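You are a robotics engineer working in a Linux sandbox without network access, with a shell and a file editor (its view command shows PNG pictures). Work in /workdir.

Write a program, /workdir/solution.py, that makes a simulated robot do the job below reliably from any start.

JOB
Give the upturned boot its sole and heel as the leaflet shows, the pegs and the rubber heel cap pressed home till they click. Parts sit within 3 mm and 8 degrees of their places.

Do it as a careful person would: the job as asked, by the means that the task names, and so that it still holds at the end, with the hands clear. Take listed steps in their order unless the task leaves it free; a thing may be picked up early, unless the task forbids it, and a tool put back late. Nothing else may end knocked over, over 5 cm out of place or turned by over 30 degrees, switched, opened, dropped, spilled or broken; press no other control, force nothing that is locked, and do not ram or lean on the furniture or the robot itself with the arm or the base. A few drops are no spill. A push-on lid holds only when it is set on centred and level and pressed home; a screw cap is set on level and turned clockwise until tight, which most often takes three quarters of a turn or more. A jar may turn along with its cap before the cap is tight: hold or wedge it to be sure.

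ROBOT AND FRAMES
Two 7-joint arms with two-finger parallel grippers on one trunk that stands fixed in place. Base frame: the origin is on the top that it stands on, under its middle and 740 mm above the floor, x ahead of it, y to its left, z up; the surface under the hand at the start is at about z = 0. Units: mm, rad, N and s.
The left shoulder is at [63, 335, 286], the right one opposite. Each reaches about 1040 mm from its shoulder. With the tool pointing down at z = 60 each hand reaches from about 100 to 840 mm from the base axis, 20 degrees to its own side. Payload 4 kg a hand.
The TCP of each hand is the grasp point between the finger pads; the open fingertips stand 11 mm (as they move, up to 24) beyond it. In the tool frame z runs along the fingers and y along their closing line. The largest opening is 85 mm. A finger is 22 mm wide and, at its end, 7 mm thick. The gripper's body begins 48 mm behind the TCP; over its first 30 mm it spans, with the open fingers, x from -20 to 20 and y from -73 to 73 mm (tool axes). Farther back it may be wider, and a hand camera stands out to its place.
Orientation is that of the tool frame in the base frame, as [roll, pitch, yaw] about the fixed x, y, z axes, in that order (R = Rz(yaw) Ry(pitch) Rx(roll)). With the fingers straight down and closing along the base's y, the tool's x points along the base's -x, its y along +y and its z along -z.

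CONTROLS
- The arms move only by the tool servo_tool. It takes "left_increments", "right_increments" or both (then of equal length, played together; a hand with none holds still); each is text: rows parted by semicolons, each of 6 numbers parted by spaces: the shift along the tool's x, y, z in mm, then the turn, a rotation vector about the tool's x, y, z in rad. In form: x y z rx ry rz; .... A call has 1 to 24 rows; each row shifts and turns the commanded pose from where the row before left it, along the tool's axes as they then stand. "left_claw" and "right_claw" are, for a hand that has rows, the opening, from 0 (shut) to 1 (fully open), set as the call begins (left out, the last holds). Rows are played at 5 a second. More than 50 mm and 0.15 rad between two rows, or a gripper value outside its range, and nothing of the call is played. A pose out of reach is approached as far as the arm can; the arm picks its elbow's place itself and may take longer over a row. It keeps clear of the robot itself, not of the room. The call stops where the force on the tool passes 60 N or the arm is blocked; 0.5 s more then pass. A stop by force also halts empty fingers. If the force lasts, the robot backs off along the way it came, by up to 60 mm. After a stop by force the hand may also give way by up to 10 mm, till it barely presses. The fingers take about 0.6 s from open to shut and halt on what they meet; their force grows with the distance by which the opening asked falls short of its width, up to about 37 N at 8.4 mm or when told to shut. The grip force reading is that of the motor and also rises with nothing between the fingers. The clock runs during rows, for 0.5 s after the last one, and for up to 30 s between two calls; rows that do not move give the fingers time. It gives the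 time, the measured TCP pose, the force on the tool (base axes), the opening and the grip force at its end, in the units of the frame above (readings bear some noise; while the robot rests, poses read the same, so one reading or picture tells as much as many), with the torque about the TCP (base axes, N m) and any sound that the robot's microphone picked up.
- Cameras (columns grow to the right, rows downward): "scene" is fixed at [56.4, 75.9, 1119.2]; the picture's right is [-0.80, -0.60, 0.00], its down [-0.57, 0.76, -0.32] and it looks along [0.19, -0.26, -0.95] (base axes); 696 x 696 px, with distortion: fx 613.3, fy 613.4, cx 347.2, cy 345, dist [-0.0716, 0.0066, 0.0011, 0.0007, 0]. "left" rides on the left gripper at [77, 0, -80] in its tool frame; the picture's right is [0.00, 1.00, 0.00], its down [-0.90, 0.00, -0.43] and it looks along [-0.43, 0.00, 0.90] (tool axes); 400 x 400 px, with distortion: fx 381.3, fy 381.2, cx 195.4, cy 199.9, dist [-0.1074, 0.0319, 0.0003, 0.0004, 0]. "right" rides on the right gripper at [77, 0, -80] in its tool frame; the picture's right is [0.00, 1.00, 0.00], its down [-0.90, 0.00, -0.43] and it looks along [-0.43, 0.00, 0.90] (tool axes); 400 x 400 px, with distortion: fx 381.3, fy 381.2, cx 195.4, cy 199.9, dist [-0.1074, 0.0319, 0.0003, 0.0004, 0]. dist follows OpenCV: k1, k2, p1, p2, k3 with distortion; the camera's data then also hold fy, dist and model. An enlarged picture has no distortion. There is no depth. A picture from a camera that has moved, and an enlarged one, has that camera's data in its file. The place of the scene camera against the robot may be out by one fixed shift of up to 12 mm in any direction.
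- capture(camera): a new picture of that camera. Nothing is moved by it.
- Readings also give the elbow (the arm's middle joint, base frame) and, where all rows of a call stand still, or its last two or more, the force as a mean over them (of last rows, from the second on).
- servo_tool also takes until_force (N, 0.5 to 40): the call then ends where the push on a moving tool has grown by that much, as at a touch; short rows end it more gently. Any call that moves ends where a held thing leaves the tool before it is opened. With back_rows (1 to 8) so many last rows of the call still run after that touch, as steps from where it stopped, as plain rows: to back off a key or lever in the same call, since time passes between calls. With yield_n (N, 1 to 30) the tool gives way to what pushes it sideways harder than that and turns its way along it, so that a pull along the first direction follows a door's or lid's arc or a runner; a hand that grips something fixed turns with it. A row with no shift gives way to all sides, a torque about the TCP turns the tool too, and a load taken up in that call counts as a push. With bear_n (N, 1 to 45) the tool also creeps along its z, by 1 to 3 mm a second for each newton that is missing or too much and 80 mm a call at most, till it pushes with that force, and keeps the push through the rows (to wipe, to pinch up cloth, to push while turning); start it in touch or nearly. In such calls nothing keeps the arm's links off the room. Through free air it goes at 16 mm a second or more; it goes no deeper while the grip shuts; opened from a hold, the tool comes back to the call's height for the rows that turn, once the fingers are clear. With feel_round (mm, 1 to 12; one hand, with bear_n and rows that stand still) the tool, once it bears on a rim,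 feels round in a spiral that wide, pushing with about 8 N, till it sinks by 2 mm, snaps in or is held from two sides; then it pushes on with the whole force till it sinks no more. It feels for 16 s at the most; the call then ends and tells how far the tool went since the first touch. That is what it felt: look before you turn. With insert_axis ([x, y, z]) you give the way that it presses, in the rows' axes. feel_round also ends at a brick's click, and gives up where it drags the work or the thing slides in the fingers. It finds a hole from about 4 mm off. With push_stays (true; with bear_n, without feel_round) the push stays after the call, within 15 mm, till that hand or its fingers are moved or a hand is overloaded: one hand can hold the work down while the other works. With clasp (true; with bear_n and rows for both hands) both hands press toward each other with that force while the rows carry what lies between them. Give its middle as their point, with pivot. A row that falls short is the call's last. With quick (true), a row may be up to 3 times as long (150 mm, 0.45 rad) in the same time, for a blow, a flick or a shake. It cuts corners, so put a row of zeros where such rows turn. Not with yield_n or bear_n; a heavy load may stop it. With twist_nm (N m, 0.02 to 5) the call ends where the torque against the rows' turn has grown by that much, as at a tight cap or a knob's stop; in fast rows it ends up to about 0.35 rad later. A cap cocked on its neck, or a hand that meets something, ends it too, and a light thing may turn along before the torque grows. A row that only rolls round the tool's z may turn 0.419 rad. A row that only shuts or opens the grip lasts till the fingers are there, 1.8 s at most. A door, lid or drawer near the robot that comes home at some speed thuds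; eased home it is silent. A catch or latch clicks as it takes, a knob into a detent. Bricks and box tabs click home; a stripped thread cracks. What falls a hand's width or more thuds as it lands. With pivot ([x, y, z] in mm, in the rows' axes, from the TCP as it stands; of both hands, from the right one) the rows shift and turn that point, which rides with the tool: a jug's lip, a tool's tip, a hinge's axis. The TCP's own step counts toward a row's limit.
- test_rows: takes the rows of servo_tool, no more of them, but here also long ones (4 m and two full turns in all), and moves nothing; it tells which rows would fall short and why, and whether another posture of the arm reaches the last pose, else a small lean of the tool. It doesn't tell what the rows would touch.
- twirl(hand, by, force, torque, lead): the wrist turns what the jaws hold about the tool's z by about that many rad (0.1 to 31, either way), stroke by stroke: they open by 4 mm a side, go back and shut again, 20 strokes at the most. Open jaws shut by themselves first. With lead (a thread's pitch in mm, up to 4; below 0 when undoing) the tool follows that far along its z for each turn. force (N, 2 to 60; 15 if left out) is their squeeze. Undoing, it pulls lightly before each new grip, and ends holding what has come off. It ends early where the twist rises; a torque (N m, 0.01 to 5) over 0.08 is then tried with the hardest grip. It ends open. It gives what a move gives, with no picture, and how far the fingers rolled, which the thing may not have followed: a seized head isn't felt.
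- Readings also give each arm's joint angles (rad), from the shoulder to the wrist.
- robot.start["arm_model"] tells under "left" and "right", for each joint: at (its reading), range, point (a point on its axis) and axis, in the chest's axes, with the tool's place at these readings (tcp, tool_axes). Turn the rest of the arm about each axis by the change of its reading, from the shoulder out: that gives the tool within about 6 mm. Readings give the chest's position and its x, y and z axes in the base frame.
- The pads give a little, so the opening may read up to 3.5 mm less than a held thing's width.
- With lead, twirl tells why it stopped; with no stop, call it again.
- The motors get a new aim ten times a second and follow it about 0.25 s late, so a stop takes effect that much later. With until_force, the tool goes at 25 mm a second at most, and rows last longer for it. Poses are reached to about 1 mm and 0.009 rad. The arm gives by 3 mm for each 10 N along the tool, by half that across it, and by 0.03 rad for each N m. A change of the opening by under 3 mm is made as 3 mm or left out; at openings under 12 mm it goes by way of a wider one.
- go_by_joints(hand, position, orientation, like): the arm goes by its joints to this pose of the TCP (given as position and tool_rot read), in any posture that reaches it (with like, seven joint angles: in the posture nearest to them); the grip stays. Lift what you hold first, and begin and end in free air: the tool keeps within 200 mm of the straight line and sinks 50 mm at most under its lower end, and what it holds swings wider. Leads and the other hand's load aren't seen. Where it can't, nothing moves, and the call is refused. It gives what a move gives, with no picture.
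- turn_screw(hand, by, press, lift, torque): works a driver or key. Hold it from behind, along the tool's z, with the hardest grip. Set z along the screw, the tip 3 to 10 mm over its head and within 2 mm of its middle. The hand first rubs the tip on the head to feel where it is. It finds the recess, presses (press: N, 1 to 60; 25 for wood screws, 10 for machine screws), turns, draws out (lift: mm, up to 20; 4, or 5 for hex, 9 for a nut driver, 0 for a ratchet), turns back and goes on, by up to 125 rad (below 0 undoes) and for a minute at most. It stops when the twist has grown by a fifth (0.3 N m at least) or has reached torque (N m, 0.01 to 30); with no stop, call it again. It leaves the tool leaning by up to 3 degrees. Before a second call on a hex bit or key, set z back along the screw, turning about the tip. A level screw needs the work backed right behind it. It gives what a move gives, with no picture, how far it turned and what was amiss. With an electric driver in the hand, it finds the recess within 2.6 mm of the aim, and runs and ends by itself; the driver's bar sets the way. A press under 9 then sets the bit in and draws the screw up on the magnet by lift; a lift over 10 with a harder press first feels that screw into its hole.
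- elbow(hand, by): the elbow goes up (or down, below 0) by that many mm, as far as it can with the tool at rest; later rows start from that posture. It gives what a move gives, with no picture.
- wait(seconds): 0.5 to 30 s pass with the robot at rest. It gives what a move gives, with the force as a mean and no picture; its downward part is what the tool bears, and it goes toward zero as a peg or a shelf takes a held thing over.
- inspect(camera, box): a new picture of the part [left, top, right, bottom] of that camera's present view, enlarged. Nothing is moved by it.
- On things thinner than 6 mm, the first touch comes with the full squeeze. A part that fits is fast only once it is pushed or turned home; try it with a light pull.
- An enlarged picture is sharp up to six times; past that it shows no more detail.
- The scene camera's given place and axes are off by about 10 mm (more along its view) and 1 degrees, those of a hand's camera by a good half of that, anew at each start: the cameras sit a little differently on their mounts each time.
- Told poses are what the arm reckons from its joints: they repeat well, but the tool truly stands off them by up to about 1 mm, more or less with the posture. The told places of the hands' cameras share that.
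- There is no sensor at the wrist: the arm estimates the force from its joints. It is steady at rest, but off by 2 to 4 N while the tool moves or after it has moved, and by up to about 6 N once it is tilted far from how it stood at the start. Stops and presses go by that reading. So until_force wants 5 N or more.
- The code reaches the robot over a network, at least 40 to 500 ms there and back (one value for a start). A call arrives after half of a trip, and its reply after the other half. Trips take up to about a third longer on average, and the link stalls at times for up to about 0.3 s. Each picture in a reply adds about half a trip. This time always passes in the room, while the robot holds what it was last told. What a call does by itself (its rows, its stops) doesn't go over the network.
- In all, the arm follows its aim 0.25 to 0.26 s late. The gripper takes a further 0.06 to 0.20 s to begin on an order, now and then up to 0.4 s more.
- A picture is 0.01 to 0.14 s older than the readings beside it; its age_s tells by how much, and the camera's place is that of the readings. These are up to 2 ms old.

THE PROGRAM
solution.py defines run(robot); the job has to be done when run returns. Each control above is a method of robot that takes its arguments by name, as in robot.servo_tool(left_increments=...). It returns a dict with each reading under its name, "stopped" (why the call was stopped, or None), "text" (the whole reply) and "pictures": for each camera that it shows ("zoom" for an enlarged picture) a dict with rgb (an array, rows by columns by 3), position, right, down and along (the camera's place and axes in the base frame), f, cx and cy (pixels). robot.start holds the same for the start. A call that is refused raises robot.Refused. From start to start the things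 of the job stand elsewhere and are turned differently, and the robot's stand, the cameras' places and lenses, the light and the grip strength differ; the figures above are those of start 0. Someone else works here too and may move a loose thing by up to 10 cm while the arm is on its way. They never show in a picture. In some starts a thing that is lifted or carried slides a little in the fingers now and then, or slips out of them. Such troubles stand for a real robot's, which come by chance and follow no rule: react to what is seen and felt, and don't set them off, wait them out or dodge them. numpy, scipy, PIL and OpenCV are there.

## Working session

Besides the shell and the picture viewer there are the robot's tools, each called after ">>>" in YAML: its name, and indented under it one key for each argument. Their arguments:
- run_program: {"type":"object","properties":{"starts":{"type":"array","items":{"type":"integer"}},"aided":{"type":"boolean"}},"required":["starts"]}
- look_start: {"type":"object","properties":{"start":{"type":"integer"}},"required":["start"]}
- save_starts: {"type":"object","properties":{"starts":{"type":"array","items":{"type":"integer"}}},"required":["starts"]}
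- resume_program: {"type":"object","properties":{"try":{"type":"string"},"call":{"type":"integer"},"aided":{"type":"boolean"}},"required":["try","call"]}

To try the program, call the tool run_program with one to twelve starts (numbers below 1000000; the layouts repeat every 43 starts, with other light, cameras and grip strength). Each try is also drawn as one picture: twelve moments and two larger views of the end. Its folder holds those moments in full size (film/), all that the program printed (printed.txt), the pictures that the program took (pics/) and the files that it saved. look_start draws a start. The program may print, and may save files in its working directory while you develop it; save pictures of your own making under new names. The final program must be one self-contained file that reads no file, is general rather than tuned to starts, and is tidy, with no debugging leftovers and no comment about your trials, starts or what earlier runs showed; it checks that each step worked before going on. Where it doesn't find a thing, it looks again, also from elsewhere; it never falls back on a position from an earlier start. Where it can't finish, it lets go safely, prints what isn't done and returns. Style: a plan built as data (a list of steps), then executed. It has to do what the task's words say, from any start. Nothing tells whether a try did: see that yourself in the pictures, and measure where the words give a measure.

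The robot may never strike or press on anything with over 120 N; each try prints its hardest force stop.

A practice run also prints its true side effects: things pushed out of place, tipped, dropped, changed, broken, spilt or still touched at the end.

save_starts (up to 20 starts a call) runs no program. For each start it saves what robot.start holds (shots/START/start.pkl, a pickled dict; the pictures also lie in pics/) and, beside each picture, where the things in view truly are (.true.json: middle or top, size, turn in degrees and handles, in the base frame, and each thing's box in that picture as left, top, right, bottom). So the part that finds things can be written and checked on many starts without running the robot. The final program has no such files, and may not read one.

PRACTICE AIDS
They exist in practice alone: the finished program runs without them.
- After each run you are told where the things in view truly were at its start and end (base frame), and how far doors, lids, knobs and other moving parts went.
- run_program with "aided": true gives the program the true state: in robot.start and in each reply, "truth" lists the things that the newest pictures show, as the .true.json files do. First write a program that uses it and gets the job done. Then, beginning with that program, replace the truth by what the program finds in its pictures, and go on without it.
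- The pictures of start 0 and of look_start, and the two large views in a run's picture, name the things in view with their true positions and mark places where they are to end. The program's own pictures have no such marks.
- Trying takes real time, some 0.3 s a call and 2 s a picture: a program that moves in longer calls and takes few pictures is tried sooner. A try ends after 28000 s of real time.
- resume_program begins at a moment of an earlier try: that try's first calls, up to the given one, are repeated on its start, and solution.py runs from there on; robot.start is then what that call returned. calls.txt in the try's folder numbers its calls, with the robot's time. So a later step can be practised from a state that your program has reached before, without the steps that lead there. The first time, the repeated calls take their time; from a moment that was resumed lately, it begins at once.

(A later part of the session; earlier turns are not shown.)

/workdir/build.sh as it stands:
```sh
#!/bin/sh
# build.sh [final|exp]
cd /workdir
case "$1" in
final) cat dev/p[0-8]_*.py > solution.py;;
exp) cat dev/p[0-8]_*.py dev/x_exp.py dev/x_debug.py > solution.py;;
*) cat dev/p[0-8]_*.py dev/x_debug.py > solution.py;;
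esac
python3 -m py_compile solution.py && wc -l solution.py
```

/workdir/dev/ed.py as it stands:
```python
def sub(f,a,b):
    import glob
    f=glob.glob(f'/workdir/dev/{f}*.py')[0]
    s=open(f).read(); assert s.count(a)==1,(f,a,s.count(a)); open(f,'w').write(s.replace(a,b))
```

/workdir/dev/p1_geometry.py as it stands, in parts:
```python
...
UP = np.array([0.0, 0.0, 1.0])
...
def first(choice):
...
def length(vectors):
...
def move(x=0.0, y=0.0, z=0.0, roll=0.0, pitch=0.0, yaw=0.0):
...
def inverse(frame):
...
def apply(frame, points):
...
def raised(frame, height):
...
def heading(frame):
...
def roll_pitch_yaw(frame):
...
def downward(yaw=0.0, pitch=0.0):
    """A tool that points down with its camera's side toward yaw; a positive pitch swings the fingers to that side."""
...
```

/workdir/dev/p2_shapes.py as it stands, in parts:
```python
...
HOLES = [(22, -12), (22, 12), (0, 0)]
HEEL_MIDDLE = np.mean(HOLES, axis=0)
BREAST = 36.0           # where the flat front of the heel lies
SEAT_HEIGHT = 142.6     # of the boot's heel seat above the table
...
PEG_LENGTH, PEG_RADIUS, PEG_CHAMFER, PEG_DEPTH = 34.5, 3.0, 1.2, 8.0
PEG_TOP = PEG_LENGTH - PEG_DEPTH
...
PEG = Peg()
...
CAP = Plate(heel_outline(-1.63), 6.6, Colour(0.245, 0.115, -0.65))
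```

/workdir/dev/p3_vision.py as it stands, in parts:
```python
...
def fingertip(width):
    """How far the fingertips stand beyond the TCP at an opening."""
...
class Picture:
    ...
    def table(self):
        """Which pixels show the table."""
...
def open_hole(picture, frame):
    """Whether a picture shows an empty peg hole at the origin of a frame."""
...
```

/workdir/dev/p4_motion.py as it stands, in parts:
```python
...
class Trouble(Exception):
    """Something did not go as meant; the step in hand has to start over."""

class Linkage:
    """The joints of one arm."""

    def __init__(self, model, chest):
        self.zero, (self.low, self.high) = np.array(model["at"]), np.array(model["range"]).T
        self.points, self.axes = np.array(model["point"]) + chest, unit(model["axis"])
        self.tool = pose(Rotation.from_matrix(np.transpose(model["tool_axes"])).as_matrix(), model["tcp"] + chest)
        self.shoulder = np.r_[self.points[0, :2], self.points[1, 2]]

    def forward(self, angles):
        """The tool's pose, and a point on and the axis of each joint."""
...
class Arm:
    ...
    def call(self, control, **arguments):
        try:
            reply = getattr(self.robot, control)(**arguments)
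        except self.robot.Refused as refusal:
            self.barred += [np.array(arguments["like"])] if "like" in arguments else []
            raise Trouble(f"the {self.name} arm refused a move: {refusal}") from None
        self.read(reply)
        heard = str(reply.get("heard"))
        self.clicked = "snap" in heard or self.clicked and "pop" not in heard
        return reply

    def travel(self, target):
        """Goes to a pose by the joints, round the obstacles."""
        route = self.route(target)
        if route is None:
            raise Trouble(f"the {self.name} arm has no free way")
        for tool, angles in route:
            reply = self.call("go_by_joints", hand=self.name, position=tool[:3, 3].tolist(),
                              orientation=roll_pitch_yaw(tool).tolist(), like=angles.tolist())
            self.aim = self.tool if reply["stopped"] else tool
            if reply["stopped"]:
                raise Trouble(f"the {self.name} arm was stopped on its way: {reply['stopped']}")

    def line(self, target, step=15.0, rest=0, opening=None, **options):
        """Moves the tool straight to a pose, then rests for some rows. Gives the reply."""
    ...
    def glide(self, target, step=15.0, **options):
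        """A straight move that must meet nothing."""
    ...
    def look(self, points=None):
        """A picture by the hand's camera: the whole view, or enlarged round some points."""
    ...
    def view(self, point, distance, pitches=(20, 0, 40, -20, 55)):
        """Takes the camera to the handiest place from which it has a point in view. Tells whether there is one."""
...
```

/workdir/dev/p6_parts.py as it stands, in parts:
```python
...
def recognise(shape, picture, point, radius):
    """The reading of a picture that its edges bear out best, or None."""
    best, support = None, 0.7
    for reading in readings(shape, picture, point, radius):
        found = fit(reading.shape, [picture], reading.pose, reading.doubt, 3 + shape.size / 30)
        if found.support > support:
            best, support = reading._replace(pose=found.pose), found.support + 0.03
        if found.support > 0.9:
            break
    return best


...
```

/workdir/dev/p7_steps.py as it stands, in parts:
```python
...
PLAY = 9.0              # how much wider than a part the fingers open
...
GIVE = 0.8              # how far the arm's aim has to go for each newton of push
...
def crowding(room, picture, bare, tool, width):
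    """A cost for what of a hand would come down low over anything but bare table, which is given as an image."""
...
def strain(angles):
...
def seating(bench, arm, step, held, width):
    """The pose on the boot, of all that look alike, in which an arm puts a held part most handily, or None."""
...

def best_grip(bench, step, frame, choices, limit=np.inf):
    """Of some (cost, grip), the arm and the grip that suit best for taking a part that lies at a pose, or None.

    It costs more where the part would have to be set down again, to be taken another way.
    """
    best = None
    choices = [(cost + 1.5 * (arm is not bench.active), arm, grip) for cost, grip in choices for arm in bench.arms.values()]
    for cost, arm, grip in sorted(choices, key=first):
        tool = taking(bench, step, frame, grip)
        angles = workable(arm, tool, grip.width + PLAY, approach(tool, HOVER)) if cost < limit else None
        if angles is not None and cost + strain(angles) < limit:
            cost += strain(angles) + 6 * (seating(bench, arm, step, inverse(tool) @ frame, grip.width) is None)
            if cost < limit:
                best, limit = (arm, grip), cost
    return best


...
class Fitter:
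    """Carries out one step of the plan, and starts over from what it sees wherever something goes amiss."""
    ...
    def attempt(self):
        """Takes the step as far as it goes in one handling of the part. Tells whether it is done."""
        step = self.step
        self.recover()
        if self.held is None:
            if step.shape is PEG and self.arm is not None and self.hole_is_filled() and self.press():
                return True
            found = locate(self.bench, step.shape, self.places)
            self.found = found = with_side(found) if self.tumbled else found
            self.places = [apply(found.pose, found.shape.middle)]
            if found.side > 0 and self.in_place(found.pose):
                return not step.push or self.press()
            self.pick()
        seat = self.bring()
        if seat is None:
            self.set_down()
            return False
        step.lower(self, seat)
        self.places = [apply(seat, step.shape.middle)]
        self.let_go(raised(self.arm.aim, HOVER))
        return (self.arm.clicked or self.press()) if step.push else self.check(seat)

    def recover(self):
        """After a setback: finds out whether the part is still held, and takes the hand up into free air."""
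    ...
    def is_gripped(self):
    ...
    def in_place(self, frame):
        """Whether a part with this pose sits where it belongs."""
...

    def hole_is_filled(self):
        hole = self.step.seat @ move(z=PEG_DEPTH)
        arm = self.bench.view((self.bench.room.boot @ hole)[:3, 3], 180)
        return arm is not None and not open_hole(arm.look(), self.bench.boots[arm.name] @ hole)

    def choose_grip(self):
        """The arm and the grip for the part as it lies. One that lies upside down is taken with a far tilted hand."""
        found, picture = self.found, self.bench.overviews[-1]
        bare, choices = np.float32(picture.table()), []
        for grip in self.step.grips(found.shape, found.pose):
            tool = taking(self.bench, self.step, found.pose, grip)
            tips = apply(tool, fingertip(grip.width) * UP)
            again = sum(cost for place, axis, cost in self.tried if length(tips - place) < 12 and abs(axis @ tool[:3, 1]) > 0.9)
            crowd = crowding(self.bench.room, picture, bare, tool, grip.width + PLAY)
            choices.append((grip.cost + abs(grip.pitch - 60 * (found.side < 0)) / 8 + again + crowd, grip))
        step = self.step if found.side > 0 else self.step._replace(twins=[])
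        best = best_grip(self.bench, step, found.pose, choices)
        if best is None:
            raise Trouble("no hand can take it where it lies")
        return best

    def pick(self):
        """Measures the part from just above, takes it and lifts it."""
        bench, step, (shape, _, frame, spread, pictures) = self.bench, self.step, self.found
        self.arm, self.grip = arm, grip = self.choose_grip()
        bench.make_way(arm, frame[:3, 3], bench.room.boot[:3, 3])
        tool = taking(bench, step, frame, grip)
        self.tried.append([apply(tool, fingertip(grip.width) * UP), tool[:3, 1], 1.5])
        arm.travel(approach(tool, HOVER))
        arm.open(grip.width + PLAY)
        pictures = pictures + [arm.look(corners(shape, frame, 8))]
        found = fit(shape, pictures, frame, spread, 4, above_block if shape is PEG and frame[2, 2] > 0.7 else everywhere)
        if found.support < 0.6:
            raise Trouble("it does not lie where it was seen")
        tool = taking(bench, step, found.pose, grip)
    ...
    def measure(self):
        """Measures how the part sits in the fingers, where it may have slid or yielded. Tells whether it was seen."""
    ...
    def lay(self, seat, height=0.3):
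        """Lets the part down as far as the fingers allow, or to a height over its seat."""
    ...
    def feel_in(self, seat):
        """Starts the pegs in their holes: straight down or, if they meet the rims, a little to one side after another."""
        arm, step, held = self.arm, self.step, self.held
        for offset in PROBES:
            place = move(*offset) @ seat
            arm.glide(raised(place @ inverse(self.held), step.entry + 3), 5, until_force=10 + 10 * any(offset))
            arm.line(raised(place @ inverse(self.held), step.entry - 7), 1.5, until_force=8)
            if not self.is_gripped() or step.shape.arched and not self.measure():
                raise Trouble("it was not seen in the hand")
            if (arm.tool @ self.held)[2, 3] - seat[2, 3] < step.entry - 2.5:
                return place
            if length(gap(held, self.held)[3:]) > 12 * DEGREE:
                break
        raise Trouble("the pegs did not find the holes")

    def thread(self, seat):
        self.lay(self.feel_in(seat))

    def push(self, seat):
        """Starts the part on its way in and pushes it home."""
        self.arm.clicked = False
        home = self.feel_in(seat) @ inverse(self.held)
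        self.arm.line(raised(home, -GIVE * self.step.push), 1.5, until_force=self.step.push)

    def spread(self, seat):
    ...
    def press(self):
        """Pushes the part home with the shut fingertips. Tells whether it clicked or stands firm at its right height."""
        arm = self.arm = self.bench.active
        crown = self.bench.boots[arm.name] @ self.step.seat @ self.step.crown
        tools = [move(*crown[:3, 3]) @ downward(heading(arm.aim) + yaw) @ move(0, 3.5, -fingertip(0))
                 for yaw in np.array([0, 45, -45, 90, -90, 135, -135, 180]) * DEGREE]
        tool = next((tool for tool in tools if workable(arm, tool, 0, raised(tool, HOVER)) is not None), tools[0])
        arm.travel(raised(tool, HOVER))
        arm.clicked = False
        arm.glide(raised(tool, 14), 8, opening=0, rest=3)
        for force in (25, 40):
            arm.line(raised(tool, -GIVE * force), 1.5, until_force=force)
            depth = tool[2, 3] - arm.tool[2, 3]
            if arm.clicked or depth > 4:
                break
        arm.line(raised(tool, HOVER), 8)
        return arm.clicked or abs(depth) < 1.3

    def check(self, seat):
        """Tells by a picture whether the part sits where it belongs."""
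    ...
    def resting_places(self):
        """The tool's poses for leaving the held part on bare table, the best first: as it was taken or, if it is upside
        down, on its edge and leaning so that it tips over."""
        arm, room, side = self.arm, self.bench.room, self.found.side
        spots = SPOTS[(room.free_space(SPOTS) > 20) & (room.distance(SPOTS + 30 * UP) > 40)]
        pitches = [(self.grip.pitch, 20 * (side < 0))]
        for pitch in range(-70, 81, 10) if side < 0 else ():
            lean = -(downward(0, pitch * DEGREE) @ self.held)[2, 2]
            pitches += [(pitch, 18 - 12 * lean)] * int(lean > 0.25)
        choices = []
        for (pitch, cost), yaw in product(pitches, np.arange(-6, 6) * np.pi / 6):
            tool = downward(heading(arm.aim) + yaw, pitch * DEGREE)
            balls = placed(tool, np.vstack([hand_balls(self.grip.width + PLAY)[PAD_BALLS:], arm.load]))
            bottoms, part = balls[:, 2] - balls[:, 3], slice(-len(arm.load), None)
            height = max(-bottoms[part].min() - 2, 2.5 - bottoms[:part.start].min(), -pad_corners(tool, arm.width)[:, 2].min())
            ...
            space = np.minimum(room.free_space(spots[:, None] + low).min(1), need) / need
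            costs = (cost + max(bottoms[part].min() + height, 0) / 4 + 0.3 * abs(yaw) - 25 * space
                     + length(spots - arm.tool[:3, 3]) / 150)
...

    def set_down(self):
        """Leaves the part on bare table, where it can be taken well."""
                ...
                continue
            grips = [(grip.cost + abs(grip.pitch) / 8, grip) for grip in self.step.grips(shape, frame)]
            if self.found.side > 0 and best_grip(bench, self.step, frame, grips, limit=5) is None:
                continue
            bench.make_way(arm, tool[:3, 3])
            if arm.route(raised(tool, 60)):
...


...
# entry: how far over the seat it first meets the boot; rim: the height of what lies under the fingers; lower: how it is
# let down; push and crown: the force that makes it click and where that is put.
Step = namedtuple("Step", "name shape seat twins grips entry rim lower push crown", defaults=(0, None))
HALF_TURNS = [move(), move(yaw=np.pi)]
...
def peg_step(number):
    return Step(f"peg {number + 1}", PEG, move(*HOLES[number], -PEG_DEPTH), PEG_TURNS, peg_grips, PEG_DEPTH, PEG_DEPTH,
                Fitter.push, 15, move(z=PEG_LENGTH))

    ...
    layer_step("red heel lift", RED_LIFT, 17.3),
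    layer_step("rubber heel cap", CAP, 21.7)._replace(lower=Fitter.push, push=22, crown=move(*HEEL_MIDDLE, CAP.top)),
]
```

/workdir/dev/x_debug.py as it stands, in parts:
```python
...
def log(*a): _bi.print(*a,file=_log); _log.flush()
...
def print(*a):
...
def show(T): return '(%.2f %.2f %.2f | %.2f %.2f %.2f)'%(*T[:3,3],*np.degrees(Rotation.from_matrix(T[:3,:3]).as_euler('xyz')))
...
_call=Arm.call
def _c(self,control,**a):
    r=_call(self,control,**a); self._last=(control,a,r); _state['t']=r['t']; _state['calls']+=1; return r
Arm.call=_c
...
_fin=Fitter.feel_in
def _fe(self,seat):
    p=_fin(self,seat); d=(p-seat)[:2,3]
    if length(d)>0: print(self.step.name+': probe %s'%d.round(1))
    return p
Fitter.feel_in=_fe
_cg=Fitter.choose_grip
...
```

```bash
cd /workdir/dev && cat > /tmp/e1.py <<'EOF'
from ed import *
sub('p4','''        try:
            reply = getattr(self.robot, control)(**arguments)
        except self.robot.Refused as refusal:
            self.barred += [np.array(arguments["like"])] if "like" in arguments else []
            raise Trouble(f"the {self.name} arm refused a move: {refusal}") from None
''','''        try:
            reply = getattr(self.robot, control)(**arguments)
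        except self.robot.Refused as refusal:
            raise Refusal(f"the {self.name} arm refused a move: {refusal}") from None
''')
sub('p4','''class Linkage:''','''class Refusal(Trouble):
    """The robot did not move."""


class Linkage:''')
sub('p4','''        """Goes to a pose by the joints, round the obstacles."""
        route = self.route(target)
        if route is None:
            raise Trouble(f"the {self.name} arm has no free way")
        for tool, angles in route:
            reply = self.call("go_by_joints", hand=self.name, position=tool[:3, 3].tolist(),
                              orientation=roll_pitch_yaw(tool).tolist(), like=angles.tolist())
            self.aim = self.tool if reply["stopped"] else tool
''','''        """Goes to a pose round the obstacles: by the joints or, where that is refused, in short straight moves."""
        route = self.route(target)
        if route is None:
            raise Trouble(f"the {self.name} arm has no free way")
        for tool, angles in route:
            try:
                reply = self.call("go_by_joints", hand=self.name, position=tool[:3, 3].tolist(),
                                  orientation=roll_pitch_yaw(tool).tolist(), like=angles.tolist())
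            except Refusal:
                postures = np.linspace(self.angles, angles, int(np.abs(angles - self.angles).max() / 0.3) + 2)
                for frame in [self.linkage.forward(posture)[0] for posture in postures[1:-1]] + [tool]:
                    self.glide(frame)
                continue
            self.aim = self.tool if reply["stopped"] else tool
''')
sub('p6','''    """The reading of a picture that its edges bear out best, or None."""''','''    """The reading of a picture that its edges bear out best, or None. The likelier readings come first."""''')
sub('p6','''found.support + 0.03
        if found.support > 0.9:''','''found.support + (0.03 if shape.arched else 0.12)
        if support > 0.93:''')

sub('p7','''def best_grip(bench''','''def grip_choices(step, found, frame):
    """The grips for a part at a pose, with their costs. One that is upside down is to stick out from a tilted hand."""
    for grip in step.grips(found.shape, frame):
        reach = apply(inverse(grip.tool), found.shape.inner)[:, 2].max() / found.shape.size
        yield grip.cost + abs(grip.pitch) / 8 if found.side > 0 else (60 - grip.pitch) / 4 + 6 * (1 - reach), grip


def best_grip(bench''')
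sub('p7','''def best_grip(bench, step, frame, choices, limit=np.inf):''','''def best_grip(bench, step, frame, side, choices, limit=np.inf):''')
sub('p7','''            cost += strain(angles) + 6 * (seating(bench, arm, step, inverse(tool) @ frame, grip.width) is None)''',
'''            cost += strain(angles) + 6 * (side > 0 and seating(bench, arm, step, inverse(tool) @ frame, grip.width) is None)''')
sub('p7','''        """The arm and the grip for the part as it lies. One that lies upside down is taken with a far tilted hand."""
        found, picture = self.found, self.bench.overviews[-1]
        bare, choices = np.float32(picture.table()), []
        for grip in self.step.grips(found.shape, found.pose):
''','''        """The arm and the grip for the part as it lies."""
        found, picture = self.found, self.bench.overviews[-1]
        bare, choices = np.float32(picture.table()), []
        for cost, grip in grip_choices(self.step, found, found.pose):
''')
sub('p7','''            again = sum(cost for place, axis, cost in self.tried if length(tips - place) < 12 and abs(axis @ tool[:3, 1]) > 0.9)
            crowd = crowding(self.bench.room, picture, bare, tool, grip.width + PLAY)
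            choices.append((grip.cost + abs(grip.pitch - 60 * (found.side < 0)) / 8 + again + crowd, grip))
        step = self.step if found.side > 0 else self.step._replace(twins=[])
        best = best_grip(self.bench, step, found.pose, choices)
''','''            cost += sum(more for place, axis, more in self.tried if length(tips - place) < 12 and abs(axis @ tool[:3, 1]) > 0.9)
            choices.append((cost + crowding(self.bench.room, picture, bare, tool, grip.width + PLAY), grip))
        best = best_grip(self.bench, self.step, found.pose, found.side, choices)
''')
sub('p7','''        self.recover()
        if self.held is None:
            if step.shape is PEG and self.arm is not None and self.hole_is_filled() and self.press():
                return True
''','''        self.recover()
        if self.held is None:
            if self.arm is not None and step.push and (self.arm.clicked or step.shape is PEG and self.press()):
                return True
''')
sub('p7','''            if found.side > 0 and self.in_place(found.pose):
                return not step.push or self.press()
''','''            if found.side > 0 and not step.push and self.in_place(found.pose):
                return True
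''')
sub('p7','''        return (self.arm.clicked or self.press()) if step.push else self.check(seat)''','''        return self.arm.clicked if step.push else self.check(seat)''')
sub('p7','''    def hole_is_filled(self):
        hole = self.step.seat @ move(z=PEG_DEPTH)
        arm = self.bench.view((self.bench.room.boot @ hole)[:3, 3], 180)
        return arm is not None and not open_hole(arm.look(), self.bench.boots[arm.name] @ hole)

''','')
sub('p7','''        self.arm, self.grip = arm, grip = self.choose_grip()
''','''        self.arm, self.grip = arm, grip = self.choose_grip()
        arm.clicked = False
''')
sub('p7','''        """Starts the pegs in their holes: straight down or, if they meet the rims, a little to one side after another."""''',
'''        """Tries the pegs in their holes, straight down and then a little to each side. Yields where the part sinks in."""''')
sub('p7','''            if not self.is_gripped() or step.shape.arched and not self.measure():
                raise Trouble("it was not seen in the hand")
            if (arm.tool @ self.held)[2, 3] - seat[2, 3] < step.entry - 2.5:
                return place
''','''            if not self.is_gripped() or step.shape.arched and not self.measure():
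                raise Trouble("it was not seen in the hand")
            if self.depth(seat) > 2.4:
                yield place
''')
sub('p7','''    def thread(self, seat):
        self.lay(self.feel_in(seat))

    def push(self, seat):
        """Starts the part on its way in and pushes it home."""
        self.arm.clicked = False
        home = self.feel_in(seat) @ inverse(self.held)
        self.arm.line(raised(home, -GIVE * self.step.push), 1.5, until_force=self.step.push)
''','''    def depth(self, seat):
        return seat[2, 3] + self.step.entry - (self.arm.tool @ self.held)[2, 3]

    def thread(self, seat):
        self.lay(next(self.feel_in(seat)))

    def push(self, seat):
        """Pushes the part home till it clicks. A peg that is well in its hole may be left to the fingertips."""
        arm, step = self.arm, self.step
        for place in self.feel_in(seat):
            arm.line(raised(place @ inverse(self.held), -GIVE * step.push), 1.5, until_force=step.push)
            if arm.clicked or step.shape is PEG and self.depth(seat) > 5:
                return
            self.measure()
''')
sub('p7','''        """Pushes the part home with the shut fingertips. Tells whether it clicked or stands firm at its right height."""
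        arm = self.arm = self.bench.active
        crown = self.bench.boots[arm.name] @ self.step.seat @ self.step.crown
        tools = [move(*crown[:3, 3]) @ downward(heading(arm.aim) + yaw) @ move(0, 3.5, -fingertip(0))
''','''        """Where the peg's hole is seen filled, pushes on it with the shut fingertips. Tells whether the peg is home."""
        mouth = self.step.seat @ move(z=PEG_DEPTH)
        arm = self.bench.view((self.bench.room.boot @ mouth)[:3, 3], 180)
        if arm is None or open_hole(arm.look(), self.bench.boots[arm.name] @ mouth):
            return False
        self.arm, top = arm, apply(self.bench.boots[arm.name] @ mouth, PEG_TOP * UP)
        tools = [move(*top) @ downward(heading(arm.aim) + yaw) @ move(0, 3.5, -fingertip(0))
''')
sub('p7','''        for force in (25, 40):
            arm.line(raised(tool, -GIVE * force), 1.5, until_force=force)
            depth = tool[2, 3] - arm.tool[2, 3]
            if arm.clicked or depth > 4:
                break
''','''        arm.line(raised(tool, -GIVE * 25), 1.5, until_force=25)
        depth = tool[2, 3] - arm.tool[2, 3]
''')
sub('p7','''        for pitch in range(-70, 81, 10) if side < 0 else ():''','''        for pitch in range(-90, 0, 10) if side < 0 else ():''')
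sub('p7','''[(pitch, 18 - 12 * lean)]''','''[(pitch, 14 - 12 * lean)]''')
sub('p7','''max(bottoms[part].min() + height, 0) / 4''','''max(bottoms[part].min() + height, 0) / 6''')
sub('p7','''            grips = [(grip.cost + abs(grip.pitch) / 8, grip) for grip in self.step.grips(shape, frame)]
            if self.found.side > 0 and best_grip(bench, self.step, frame, grips, limit=5) is None:
                continue
''','''            tips_over, choices = shape is not PEG and frame[2, 2] < 0, grip_choices(self.step, self.found, frame)
            if not tips_over and best_grip(bench, self.step, frame, self.found.side, choices, limit=6) is None:
                continue
''')
sub('p7','''# let down; push and crown: the force that makes it click and where that is put.
Step = namedtuple("Step", "name shape seat twins grips entry rim lower push crown", defaults=(0, None))''','''# let down; push: the force that makes it click.
Step = namedtuple("Step", "name shape seat twins grips entry rim lower push", defaults=(0,))''')
sub('p7','''                Fitter.push, 15, move(z=PEG_LENGTH))''','''                Fitter.push, 15)''')
sub('p7',''', push=22, crown=move(*HEEL_MIDDLE, CAP.top)),''',''', push=28),''')
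sub('p2','''HEEL_MIDDLE = np.mean(HOLES, axis=0)
''','')
sub('x_debug','''def _fe(self,seat):
    p=_fin(self,seat); d=(p-seat)[:2,3]
    if length(d)>0: print(self.step.name+': probe %s'%d.round(1))
    return p''','''def _fe(self,seat):
    for p in _fin(self,seat):
        d=(p-seat)[:2,3]; log('  depth %.1f'%self.depth(seat))
        if length(d)>0: print(self.step.name+': probe %s'%d.round(1))
        yield p''')
sub('x_debug','''    r=_call(self,control,**a); self._last''','''    try: r=_call(self,control,**a)
    except Refusal as e:
        print('refused'); log('  REFUSED',e,show(self.tool),self.angles,{k:np.round(v,2) for k,v in a.items() if k in ('position','orientation','like')}); raise
    self._last''')
EOF
python3 /tmp/e1.py && grep -n HEEL_MIDDLE p*.py; cd .. && ./build.sh
```

```text
1764 solution.pyTraceback (most recent call last):
  File "/tmp/e1.py", line 1, in <module>
    from ed import *
ModuleNotFoundError: No module named 'ed'
```

```bash
cd /workdir/dev && PYTHONPATH=. python3 /tmp/e1.py; grep -n HEEL_MIDDLE p*.py; cd .. && ./build.sh
```

```text
1783 solution.py
```

>>> run_program:
  starts: [5,20,27,18,25,37,22,36,13,24,26,7]

```text
start 5: the program ran to its end; ended at 817 s after 494 calls; force stops 0; side effects: none; picture: runs/041_start5/film.png
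truly, at the start (base frame, mm): leather midsole middle [386.0, 126.0, 23.0], turned -84.0 degrees; rubber outsole middle [165.0, 120.0, 9.0], turned 109.0 degrees; brown heel lift middle [485.0, -513.0, 19.0], turned -89.0 degrees; cream heel lift middle [482.0, -343.0, 19.0], turned -89.0 degrees; red heel lift middle [483.0, -428.0, 19.0], turned -89.0 degrees; steel shank middle [383.0, -346.0, 19.0], turned -89.0 degrees; cork filler middle [384.0, -431.0, 19.0], turned -89.0 degrees; beech peg middle [158.0, -220.0, 21.0], turned -59.0 degrees; beech peg middle [179.0, -254.0, 21.0], turned -59.0 degrees; beech peg middle [200.0, -288.0, 21.0], turned -59.0 degrees; rubber heel cap middle [385.0, -515.0, 21.0], turned -89.0 degrees; leaflet middle [582.0, -39.0, 133.0], turned -85.0 degrees; heel board middle [429.0, -430.0, 9.0], turned -89.0 degrees
truly, at the end (base frame, mm): leather midsole middle [318.0, -153.0, 150.0], turned -90.0 degrees; rubber outsole middle [317.0, -153.0, 154.0], turned -90.0 degrees; brown heel lift middle [317.0, -85.0, 154.0], turned -91.0 degrees; cream heel lift middle [316.0, -86.0, 159.0], turned -93.0 degrees; red heel lift middle [316.0, -86.0, 163.0], turned -93.0 degrees; beech peg middle [232.0, -111.0, 3.0], turned 163.0 degrees; rubber heel cap middle [429.0, -90.0, 4.0], turned -90.0 degrees; leaflet middle [582.0, -39.0, 133.0], turned -85.0 degrees; sole board middle [311.0, 141.0, 14.0], turned -90.0 degrees; peg block middle [179.0, -254.0, 8.0], turned -59.0 degrees; heel board middle [429.0, -430.0, 9.0], turned -89.0 degrees
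leather midsole: probe [ 0.7 -1.2] @339 | rubber outsole: it yields, and has to be taken by its middle @369 | rubber heel cap: probe [-1.4  0. ] @608x2 | rubber heel cap: probe [-0.7  1.2] @617x2 | rubber heel cap: probe [-0.7 -1.2] @623x3 | rubber heel cap: the pegs did not find the holes @629x5 | rubber heel cap: probe [ 0.7 -1.2] @652 | rubber heel cap: set_down @669x3 | Not done: rubber heel cap. @816

start 20: the program ran to its end; ended at 798 s after 392 calls; force stops 0; side effects: none; picture: runs/041_start20/film.png
truly, at the start (base frame, mm): leather midsole middle [368.0, 288.0, 23.0], turned -86.0 degrees; rubber outsole middle [204.0, 40.0, 10.0], turned 18.0 degrees; brown heel lift middle [445.0, -355.0, 19.0], turned -102.0 degrees; cream heel lift middle [479.0, -189.0, 19.0], turned -102.0 degrees; red heel lift middle [462.0, -272.0, 19.0], turned -102.0 degrees; steel shank middle [382.0, -170.0, 19.0], turned -102.0 degrees; cork filler middle [365.0, -253.0, 19.0], turned -102.0 degrees; beech peg middle [240.0, -86.0, 21.0], turned -96.0 degrees; beech peg middle [236.0, -126.0, 21.0], turned -96.0 degrees; beech peg middle [232.0, -166.0, 21.0], turned -96.0 degrees; rubber heel cap middle [347.0, -336.0, 21.0], turned -102.0 degrees; leaflet middle [646.0, 70.0, 133.0], turned -89.0 degrees; heel board middle [409.0, -262.0, 9.0], turned -102.0 degrees
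truly, at the end (base frame, mm): leather midsole middle [318.0, 46.0, 150.0], turned -90.0 degrees; rubber outsole middle [318.0, 47.0, 154.0], turned -91.0 degrees; brown heel lift middle [317.0, 115.0, 154.0], turned -91.0 degrees; cream heel lift middle [317.0, 115.0, 159.0], turned -92.0 degrees; red heel lift middle [433.0, 119.0, 2.0], turned -92.0 degrees; beech peg middle [329.0, 104.0, 152.0], turned -90.0 degrees; beech peg middle [317.0, 126.0, 152.0], turned -61.0 degrees; rubber heel cap middle [317.0, 113.0, 170.0], turned -91.0 degrees; heel board middle [409.0, -262.0, 9.0], turned -102.0 degrees; sole board middle [294.0, 311.0, 14.0], turned -93.0 degrees; peg block middle [236.0, -126.0, 8.0], turned -96.0 degrees; leaflet middle [646.0, 70.0, 133.0], turned -89.0 degrees
cork filler: the fingers did not close on it @349 | leather midsole: probe [1.4 0. ] @390 | rubber outsole: it yields, and has to be taken by its middle @423 | cream heel lift: the right arm stop: LEFT; the commanded pose is @552 | rubber heel cap: probe [1.4 0. ] @663 | rubber heel cap: probe [-1.4  0. ] @670 | rubber heel cap: probe [ 0.7 -1.2] @678 | rubber heel cap: probe [-0.7 -1.2] @689 | rubber heel cap: probe [0.7 1.2] @697 | rubber heel cap: the pegs did not find the holes @700x2 | rubber heel cap: set_down @735 | The sole and the heel are fitted. @797

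start 27: the program ran to its end; ended at 896 s after 430 calls; force stops 0; side effects: none; picture: runs/041_start27/film.png
truly, at the start (base frame, mm): leather midsole middle [339.0, 218.0, 21.0], turned 82.0 degrees; rubber outsole middle [160.0, 10.0, 10.0], turned -61.0 degrees; brown heel lift middle [389.0, -352.0, 19.0], turned -92.0 degrees; cream heel lift middle [395.0, -183.0, 19.0], turned -92.0 degrees; red heel lift middle [392.0, -268.0, 19.0], turned -92.0 degrees; steel shank middle [296.0, -180.0, 19.0], turned -92.0 degrees; cork filler middle [293.0, -265.0, 19.0], turned -92.0 degrees; beech peg middle [100.0, -152.0, 21.0], turned -87.0 degrees; beech peg middle [102.0, -192.0, 21.0], turned -87.0 degrees; beech peg middle [104.0, -232.0, 21.0], turned -87.0 degrees; rubber heel cap middle [289.0, -349.0, 21.0], turned -92.0 degrees; leaflet middle [587.0, 71.0, 133.0], turned -89.0 degrees; heel board middle [337.0, -267.0, 9.0], turned -92.0 degrees
truly, at the end (base frame, mm): leather midsole middle [268.0, -4.0, 150.0], turned -90.0 degrees; rubber outsole middle [268.0, -3.0, 154.0], turned -89.0 degrees; brown heel lift middle [266.0, 65.0, 154.0], turned -90.0 degrees; cream heel lift middle [267.0, 64.0, 159.0], turned -92.0 degrees; red heel lift middle [267.0, 64.0, 163.0], turned -94.0 degrees; beech peg middle [279.0, 54.0, 152.0], turned -90.0 degrees; beech peg middle [267.0, 76.0, 152.0], turned -149.0 degrees; rubber heel cap middle [267.0, 63.0, 170.0], turned -91.0 degrees; heel board middle [337.0, -267.0, 9.0], turned -92.0 degrees; sole board middle [283.0, 296.0, 14.0], turned -112.0 degrees; leaflet middle [587.0, 71.0, 133.0], turned -89.0 degrees; peg block middle [102.0, -192.0, 8.0], turned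 -87.0 degrees
peg 2: probe [-0.7  1.2] @239 | rubber outsole: it yields, and has to be taken by its middle @465 | brown heel lift: the right arm stop: LEFT; the commanded pose is @536 | brown heel lift: set_down @565 | rubber heel cap: the right hand did not get where it was sent @742 | rubber heel cap: set_down @743x2 | rubber heel cap: probe [1.4 0. ] @796 | rubber heel cap: the pegs did not find the holes @814x2 | The sole and the heel are fitted. @896

start 18: the program ran to its end; ended at 716 s after 346 calls; force stops 0; side effects: none; picture: runs/041_start18/film.png
truly, at the start (base frame, mm): leather midsole middle [481.0, 111.0, 8.0], turned 97.0 degrees; rubber outsole middle [286.0, 159.0, 9.0], turned 1.0 degrees; brown heel lift middle [474.0, -370.0, 19.0], turned -90.0 degrees; cream heel lift middle [472.0, -200.0, 19.0], turned -90.0 degrees; red heel lift middle [473.0, -286.0, 19.0], turned -90.0 degrees; steel shank middle [373.0, -202.0, 19.0], turned -90.0 degrees; cork filler middle [374.0, -287.0, 19.0], turned -90.0 degrees; beech peg middle [275.0, -150.0, 21.0], turned -103.0 degrees; beech peg middle [265.0, -189.0, 21.0], turned -103.0 degrees; beech peg middle [256.0, -228.0, 21.0], turned -103.0 degrees; rubber heel cap middle [374.0, -372.0, 21.0], turned -90.0 degrees; leaflet middle [641.0, -8.0, 133.0], turned -91.0 degrees; heel board middle [419.0, -287.0, 9.0], turned -90.0 degrees
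truly, at the end (base frame, mm): leather midsole middle [318.0, -3.0, 150.0], turned -90.0 degrees; rubber outsole middle [318.0, -3.0, 154.0], turned -89.0 degrees; brown heel lift middle [317.0, 65.0, 154.0], turned -90.0 degrees; cream heel lift middle [316.0, 64.0, 159.0], turned -90.0 degrees; red heel lift middle [317.0, 63.0, 163.0], turned -90.0 degrees; beech peg middle [305.0, 54.0, 152.0], turned -43.0 degrees; beech peg middle [329.0, 54.0, 152.0], turned -105.0 degrees; beech peg middle [317.0, 76.0, 152.0], turned 74.0 degrees; rubber heel cap middle [317.0, 63.0, 170.0], turned -90.0 degrees; sole board middle [394.0, 284.0, 14.0], turned -81.0 degrees; peg block middle [266.0, -189.0, 8.0], turned -103.0 degrees; leaflet middle [641.0, -8.0, 133.0], turned -91.0 degrees
peg 2: probe [1.4 0. ] @205 | peg 3: the right arm stop: LEFT; the commanded pose is now the m @243 | peg 3: press @244x2 | peg 3: the fingers met something on their way down @273 | rubber outsole: it yields, and has to be taken by its middle @478 | rubber outsole: the fingers did not close on it @509 | The sole and the heel are fitted. @715

start 25: the program ran to its end; ended at 1473 s after 543 calls; force stops 0; side effects: none; picture: runs/041_start25/film.png
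truly, at the start (base frame, mm): leather midsole middle [492.0, 392.0, 12.0], turned 146.0 degrees; rubber outsole middle [226.0, 302.0, 6.0], turned -94.0 degrees; brown heel lift middle [477.0, -296.0, 19.0], turned -93.0 degrees; cream heel lift middle [485.0, -127.0, 19.0], turned -93.0 degrees; red heel lift middle [481.0, -212.0, 19.0], turned -93.0 degrees; steel shank middle [386.0, -123.0, 19.0], turned -93.0 degrees; cork filler middle [382.0, -208.0, 19.0], turned -93.0 degrees; rubber heel cap middle [377.0, -293.0, 21.0], turned -93.0 degrees; leaflet middle [641.0, 67.0, 133.0], turned -90.0 degrees; heel board middle [427.0, -210.0, 9.0], turned -93.0 degrees
truly, at the end (base frame, mm): leather midsole middle [492.0, 392.0, 12.0], turned 146.0 degrees; rubber outsole middle [226.0, 302.0, 6.0], turned -94.0 degrees; brown heel lift middle [477.0, -296.0, 19.0], turned -93.0 degrees; cream heel lift middle [485.0, -127.0, 19.0], turned -93.0 degrees; red heel lift middle [481.0, -212.0, 19.0], turned -93.0 degrees; steel shank middle [386.0, -123.0, 19.0], turned -93.0 degrees; cork filler middle [382.0, -208.0, 19.0], turned -93.0 degrees; beech peg middle [314.0, 123.0, 146.0], turned 142.0 degrees; beech peg middle [306.0, 103.0, 152.0], turned -30.0 degrees; beech peg middle [328.0, 102.0, 152.0], turned 179.0 degrees; rubber heel cap middle [377.0, -293.0, 21.0], turned -93.0 degrees; heel board middle [427.0, -210.0, 9.0], turned -93.0 degrees; sole board middle [412.0, 305.0, 14.0], turned -95.0 degrees; peg block middle [204.0, -69.0, 8.0], turned -70.0 degrees; leaflet middle [641.0, 67.0, 133.0], turned -90.0 degrees
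peg 1: probe [1.4 0. ] @166 | peg 1: press @171 | peg 2: press @262x6 | peg 2: the right hand stop in row 6: LEFT; the commanded pose is @316 | refused @609x3 | peg 2: the left hand did not get where it was sent @611x3 | peg 2: probe [1.4 0. ] @835 | peg 3: it was not found @1221x7 | Not done: peg 3, steel shank, cork filler, leather midsole, rubb @1473

start 37: the program ran to its end; ended at 1206 s after 452 calls; force stops 0; side effects: none; picture: runs/041_start37/film.png
truly, at the start (base frame, mm): leather midsole middle [487.0, 73.0, 5.0], turned 93.0 degrees; rubber outsole middle [123.0, 156.0, 9.0], turned -132.0 degrees; brown heel lift middle [452.0, -318.0, 19.0], turned -89.0 degrees; cream heel lift middle [450.0, -148.0, 19.0], turned -89.0 degrees; red heel lift middle [451.0, -233.0, 19.0], turned -89.0 degrees; steel shank middle [350.0, -150.0, 19.0], turned -89.0 degrees; cork filler middle [351.0, -235.0, 19.0], turned -89.0 degrees; beech peg middle [217.0, -71.0, 21.0], turned -103.0 degrees; beech peg middle [208.0, -110.0, 21.0], turned -103.0 degrees; beech peg middle [199.0, -149.0, 21.0], turned -103.0 degrees; rubber heel cap middle [352.0, -320.0, 21.0], turned -89.0 degrees; leaflet middle [641.0, 67.0, 133.0], turned -90.0 degrees; heel board middle [396.0, -235.0, 9.0], turned -89.0 degrees
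truly, at the end (base frame, mm): leather midsole middle [487.0, 73.0, 5.0], turned 93.0 degrees; rubber outsole middle [123.0, 156.0, 9.0], turned -132.0 degrees; brown heel lift middle [452.0, -318.0, 19.0], turned -89.0 degrees; cream heel lift middle [450.0, -148.0, 19.0], turned -89.0 degrees; red heel lift middle [451.0, -233.0, 19.0], turned -89.0 degrees; steel shank middle [350.0, -150.0, 19.0], turned -89.0 degrees; cork filler middle [351.0, -235.0, 19.0], turned -89.0 degrees; beech peg middle [315.0, 115.0, 146.0], turned 167.0 degrees; beech peg middle [306.0, 103.0, 152.0], turned -61.0 degrees; beech peg middle [331.0, 127.0, 146.0], turned -3.0 degrees; rubber heel cap middle [352.0, -320.0, 21.0], turned -89.0 degrees; sole board middle [267.0, 349.0, 14.0], turned -79.0 degrees; leaflet middle [641.0, 67.0, 133.0], turned -90.0 degrees; peg block middle [208.0, -110.0, 8.0], turned -103.0 degrees
peg 1: press @161 | peg 1: probe [1.4 0. ] @215 | peg 2: press @255x6 | refused @446x2 | peg 2: it was not found @772x2 | peg 2: it does not lie where it was seen @816x3 | Not done: peg 2, peg 3, steel shank, cork filler, leather midsol @1206

start 22: the program ran to its end; ended at 893 s after 268 calls; force stops 0; side effects: none; picture: runs/041_start22/film.png
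truly, at the start (base frame, mm): leather midsole middle [439.0, 434.0, 17.0], turned 63.0 degrees; rubber outsole middle [257.0, 321.0, 16.0], turned -126.0 degrees; brown heel lift middle [406.0, -258.0, 19.0], turned -93.0 degrees; cream heel lift middle [414.0, -89.0, 19.0], turned -93.0 degrees; red heel lift middle [410.0, -174.0, 19.0], turned -93.0 degrees; steel shank middle [315.0, -86.0, 19.0], turned -93.0 degrees; cork filler middle [311.0, -170.0, 19.0], turned -93.0 degrees; rubber heel cap middle [306.0, -255.0, 21.0], turned -93.0 degrees; leaflet middle [594.0, 26.0, 133.0], turned -89.0 degrees; heel board middle [356.0, -172.0, 9.0], turned -93.0 degrees; sole board middle [346.0, 346.0, 14.0], turned -84.0 degrees
truly, at the end (base frame, mm): leather midsole middle [439.0, 434.0, 17.0], turned 63.0 degrees; rubber outsole middle [257.0, 321.0, 16.0], turned -126.0 degrees; brown heel lift middle [406.0, -258.0, 19.0], turned -93.0 degrees; cream heel lift middle [414.0, -89.0, 19.0], turned -93.0 degrees; red heel lift middle [410.0, -174.0, 19.0], turned -93.0 degrees; steel shank middle [315.0, -86.0, 19.0], turned -93.0 degrees; cork filler middle [311.0, -170.0, 19.0], turned -93.0 degrees; beech peg middle [255.0, 105.0, 152.0], turned -92.0 degrees; beech peg middle [267.0, 127.0, 152.0], turned -75.0 degrees; beech peg middle [280.0, 105.0, 152.0], turned -104.0 degrees; rubber heel cap middle [306.0, -255.0, 21.0], turned -93.0 degrees; peg block middle [153.0, -112.0, 8.0], turned -81.0 degrees; heel board middle [356.0, -172.0, 9.0], turned -93.0 degrees
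refused @411x3 | steel shank: the right hand did not get where it was sent @415x3 | steel shank: it was not found @735x3 | steel shank: no hand can take it where it lies @888 | Not done: steel shank, cork filler, leather midsole, rubber outs @892

start 36: the program ran to its end; ended at 791 s after 403 calls; force stops 0; side effects: none; picture: runs/041_start36/film.png
truly, at the start (base frame, mm): leather midsole middle [491.0, 371.0, 14.0], turned 98.0 degrees; rubber outsole middle [258.0, 256.0, 10.0], turned 120.0 degrees; brown heel lift middle [453.0, -348.0, 19.0], turned -97.0 degrees; cream heel lift middle [473.0, -179.0, 19.0], turned -97.0 degrees; red heel lift middle [463.0, -264.0, 19.0], turned -97.0 degrees; steel shank middle [374.0, -169.0, 19.0], turned -97.0 degrees; cork filler middle [364.0, -253.0, 19.0], turned -97.0 degrees; beech peg middle [208.0, -164.0, 21.0], turned -89.0 degrees; beech peg middle [209.0, -204.0, 21.0], turned -89.0 degrees; beech peg middle [209.0, -244.0, 21.0], turned -89.0 degrees; rubber heel cap middle [354.0, -337.0, 21.0], turned -97.0 degrees; leaflet middle [643.0, 58.0, 133.0], turned -92.0 degrees; heel board middle [409.0, -259.0, 9.0], turned -97.0 degrees
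truly, at the end (base frame, mm): leather midsole middle [318.0, 47.0, 150.0], turned -90.0 degrees; rubber outsole middle [318.0, 46.0, 154.0], turned -90.0 degrees; brown heel lift middle [317.0, 114.0, 154.0], turned -90.0 degrees; cream heel lift middle [317.0, 113.0, 159.0], turned -90.0 degrees; red heel lift middle [317.0, 113.0, 163.0], turned -90.0 degrees; beech peg middle [329.0, 104.0, 152.0], turned -60.0 degrees; rubber heel cap middle [317.0, 113.0, 170.0], turned -90.0 degrees; sole board middle [401.0, 288.0, 14.0], turned -93.0 degrees; leaflet middle [643.0, 58.0, 133.0], turned -92.0 degrees; peg block middle [209.0, -204.0, 8.0], turned -89.0 degrees
peg 3: the left arm stop: LEFT; the commanded pose is now the me @224 | peg 3: press @226 | refused @279 | rubber outsole: it yields, and has to be taken by its middle @470 | rubber outsole: the fingers did not close on it @503x3 | The sole and the heel are fitted. @791

start 13: the program ran to its end; ended at 637 s after 353 calls; force stops 0; side effects: none; picture: runs/041_start13/film.png
truly, at the start (base frame, mm): leather midsole middle [143.0, 114.0, 7.0], turned 12.0 degrees; rubber outsole middle [370.0, 113.0, 14.0], turned 51.0 degrees; brown heel lift middle [411.0, -382.0, 19.0], turned -86.0 degrees; cream heel lift middle [399.0, -213.0, 19.0], turned -86.0 degrees; red heel lift middle [405.0, -298.0, 19.0], turned -86.0 degrees; steel shank middle [300.0, -220.0, 19.0], turned -86.0 degrees; cork filler middle [306.0, -305.0, 19.0], turned -86.0 degrees; beech peg middle [76.0, -158.0, 21.0], turned -74.0 degrees; beech peg middle [86.0, -197.0, 21.0], turned -74.0 degrees; beech peg middle [97.0, -235.0, 21.0], turned -74.0 degrees; rubber heel cap middle [311.0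, -390.0, 21.0], turned -86.0 degrees; leaflet middle [591.0, 88.0, 133.0], turned -90.0 degrees; heel board middle [351.0, -302.0, 9.0], turned -86.0 degrees; spindle middle [346.0, -856.0, 24.0], turned -90.0 degrees
truly, at the end (base frame, mm): leather midsole middle [269.0, -3.0, 150.0], turned -89.0 degrees; rubber outsole middle [268.0, -4.0, 154.0], turned -90.0 degrees; brown heel lift middle [266.0, 65.0, 154.0], turned -90.0 degrees; cream heel lift middle [267.0, 64.0, 159.0], turned -90.0 degrees; red heel lift middle [267.0, 64.0, 163.0], turned -90.0 degrees; beech peg middle [255.0, 54.0, 152.0], turned -75.0 degrees; beech peg middle [279.0, 54.0, 152.0], turned -89.0 degrees; beech peg middle [267.0, 76.0, 152.0], turned -150.0 degrees; rubber heel cap middle [267.0, 63.0, 170.0], turned -90.0 degrees; sole board middle [327.0, 267.0, 14.0], turned -90.0 degrees; leaflet middle [591.0, 88.0, 133.0], turned -90.0 degrees; peg block middle [86.0, -196.0, 8.0], turned -74.0 degrees
peg 2: probe [-1.4  0. ] @202 | rubber outsole: the fingers did not close on it @384x4 | rubber outsole: it yields, and has to be taken by its middle @421 | The sole and the heel are fitted. @637

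start 24: the program ran to its end; ended at 650 s after 330 calls; force stops 0; side effects: none; picture: runs/041_start24/film.png
truly, at the start (base frame, mm): leather midsole middle [311.0, 127.0, 7.0], turned 120.0 degrees; rubber outsole middle [100.0, 106.0, 12.0], turned -174.0 degrees; brown heel lift middle [374.0, -240.0, 19.0], turned -79.0 degrees; cream heel lift middle [343.0, -74.0, 19.0], turned -79.0 degrees; red heel lift middle [359.0, -157.0, 19.0], turned -79.0 degrees; steel shank middle [245.0, -93.0, 19.0], turned -79.0 degrees; cork filler middle [261.0, -177.0, 19.0], turned -79.0 degrees; beech peg middle [125.0, -201.0, 21.0], turned -96.0 degrees; rubber heel cap middle [276.0, -260.0, 21.0], turned -79.0 degrees; leaflet middle [548.0, 19.0, 133.0], turned -89.0 degrees; heel board middle [305.0, -168.0, 9.0], turned -79.0 degrees
truly, at the end (base frame, mm): leather midsole middle [219.0, 47.0, 150.0], turned -89.0 degrees; rubber outsole middle [219.0, 47.0, 154.0], turned -89.0 degrees; brown heel lift middle [218.0, 114.0, 154.0], turned -90.0 degrees; cream heel lift middle [217.0, 114.0, 159.0], turned -90.0 degrees; red heel lift middle [218.0, 114.0, 163.0], turned -91.0 degrees; beech peg middle [205.0, 104.0, 152.0], turned -109.0 degrees; rubber heel cap middle [217.0, 113.0, 170.0], turned -90.0 degrees; sole board middle [288.0, 341.0, 14.0], turned -97.0 degrees; leaflet middle [548.0, 19.0, 133.0], turned -89.0 degrees; peg block middle [129.0, -162.0, 8.0], turned -96.0 degrees; heel board middle [305.0, -168.0, 9.0], turned -79.0 degrees
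leather midsole: probe [ 0.7 -1.2] @369 | rubber outsole: it yields, and has to be taken by its middle @408 | rubber outsole: the fingers did not close on it @454 | The sole and the heel are fitted. @649

start 26: the program ran to its end; ended at 602 s after 310 calls; force stops 0; side effects: none; picture: runs/041_start26/film.png
truly, at the start (base frame, mm): leather midsole middle [270.0, 380.0, 18.0], turned -140.0 degrees; rubber outsole middle [128.0, 27.0, 6.0], turned 72.0 degrees; brown heel lift middle [432.0, -346.0, 19.0], turned -91.0 degrees; cream heel lift middle [435.0, -176.0, 19.0], turned -91.0 degrees; red heel lift middle [434.0, -261.0, 19.0], turned -91.0 degrees; steel shank middle [336.0, -175.0, 19.0], turned -91.0 degrees; cork filler middle [334.0, -260.0, 19.0], turned -91.0 degrees; beech peg middle [200.0, -152.0, 21.0], turned -87.0 degrees; beech peg middle [202.0, -192.0, 21.0], turned -87.0 degrees; beech peg middle [204.0, -232.0, 21.0], turned -87.0 degrees; rubber heel cap middle [332.0, -345.0, 21.0], turned -91.0 degrees; leaflet middle [593.0, 53.0, 133.0], turned -91.0 degrees; heel board middle [379.0, -261.0, 9.0], turned -91.0 degrees
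truly, at the end (base frame, mm): leather midsole middle [268.0, 46.0, 150.0], turned -90.0 degrees; rubber outsole middle [126.0, 22.0, 6.0], turned 74.0 degrees; brown heel lift middle [432.0, -346.0, 19.0], turned -91.0 degrees; red heel lift middle [434.0, -261.0, 19.0], turned -91.0 degrees; rubber heel cap middle [332.0, -345.0, 21.0], turned -91.0 degrees; peg block middle [202.0, -192.0, 8.0], turned -87.0 degrees; heel board middle [379.0, -261.0, 9.0], turned -91.0 degrees; sole board middle [339.0, 359.0, 14.0], turned -83.0 degrees
leather midsole: the pegs did not find the holes @359x2 | leather midsole: set_down @377 | rubber outsole: the fingers did not close on it @445x6 | rubber outsole: it yields, and has to be taken by its middle @597 | Not done: rubber outsole, brown heel lift, cream heel lift, red  @602

start 7: the program ran to its end; ended at 1030 s after 397 calls; force stops 0; side effects: none; picture: runs/041_start7/film.png
truly, at the start (base frame, mm): leather midsole middle [187.0, 153.0, 9.0], turned -152.0 degrees; rubber outsole middle [-169.0, 74.0, 11.0], turned -152.0 degrees; brown heel lift middle [460.0, -108.0, 19.0], turned -42.0 degrees; cream heel lift middle [333.0, 4.0, 19.0], turned -42.0 degrees; red heel lift middle [397.0, -52.0, 19.0], turned -42.0 degrees; steel shank middle [268.0, -71.0, 19.0], turned -42.0 degrees; cork filler middle [332.0, -127.0, 19.0], turned -42.0 degrees; beech peg middle [72.0, -124.0, 21.0], turned -33.0 degrees; beech peg middle [106.0, -145.0, 21.0], turned -33.0 degrees; beech peg middle [139.0, -167.0, 21.0], turned -33.0 degrees; rubber heel cap middle [395.0, -184.0, 21.0], turned -42.0 degrees; heel board middle [362.0, -94.0, 9.0], turned -42.0 degrees; leaflet middle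 [354.0, 272.0, 133.0], turned -45.0 degrees
truly, at the end (base frame, mm): leather midsole middle [122.0, 46.0, 150.0], turned -45.0 degrees; rubber outsole middle [121.0, 45.0, 154.0], turned -46.0 degrees; brown heel lift middle [73.0, 93.0, 154.0], turned -45.0 degrees; cream heel lift middle [73.0, 92.0, 159.0], turned -45.0 degrees; red heel lift middle [74.0, 92.0, 163.0], turned -45.0 degrees; beech peg middle [72.0, 77.0, 152.0], turned -15.0 degrees; beech peg middle [89.0, 94.0, 152.0], turned -60.0 degrees; beech peg middle [65.0, 101.0, 152.0], turned -15.0 degrees; rubber heel cap middle [73.0, 92.0, 170.0], turned -45.0 degrees; leaflet middle [354.0, 272.0, 133.0], turned -45.0 degrees; sole board middle [-122.0, 215.0, 14.0], turned -34.0 degrees; peg block middle [106.0, -145.0, 8.0], turned -33.0 degrees; heel board middle [362.0, -94.0, 9.0], turned -42.0 degrees
peg 1: the pegs did not find the holes @175 | leather midsole: probe [1.4 0. ] @740 | rubber outsole: it yields, and has to be taken by its middle @806 | The sole and the heel are fitted. @1030
```

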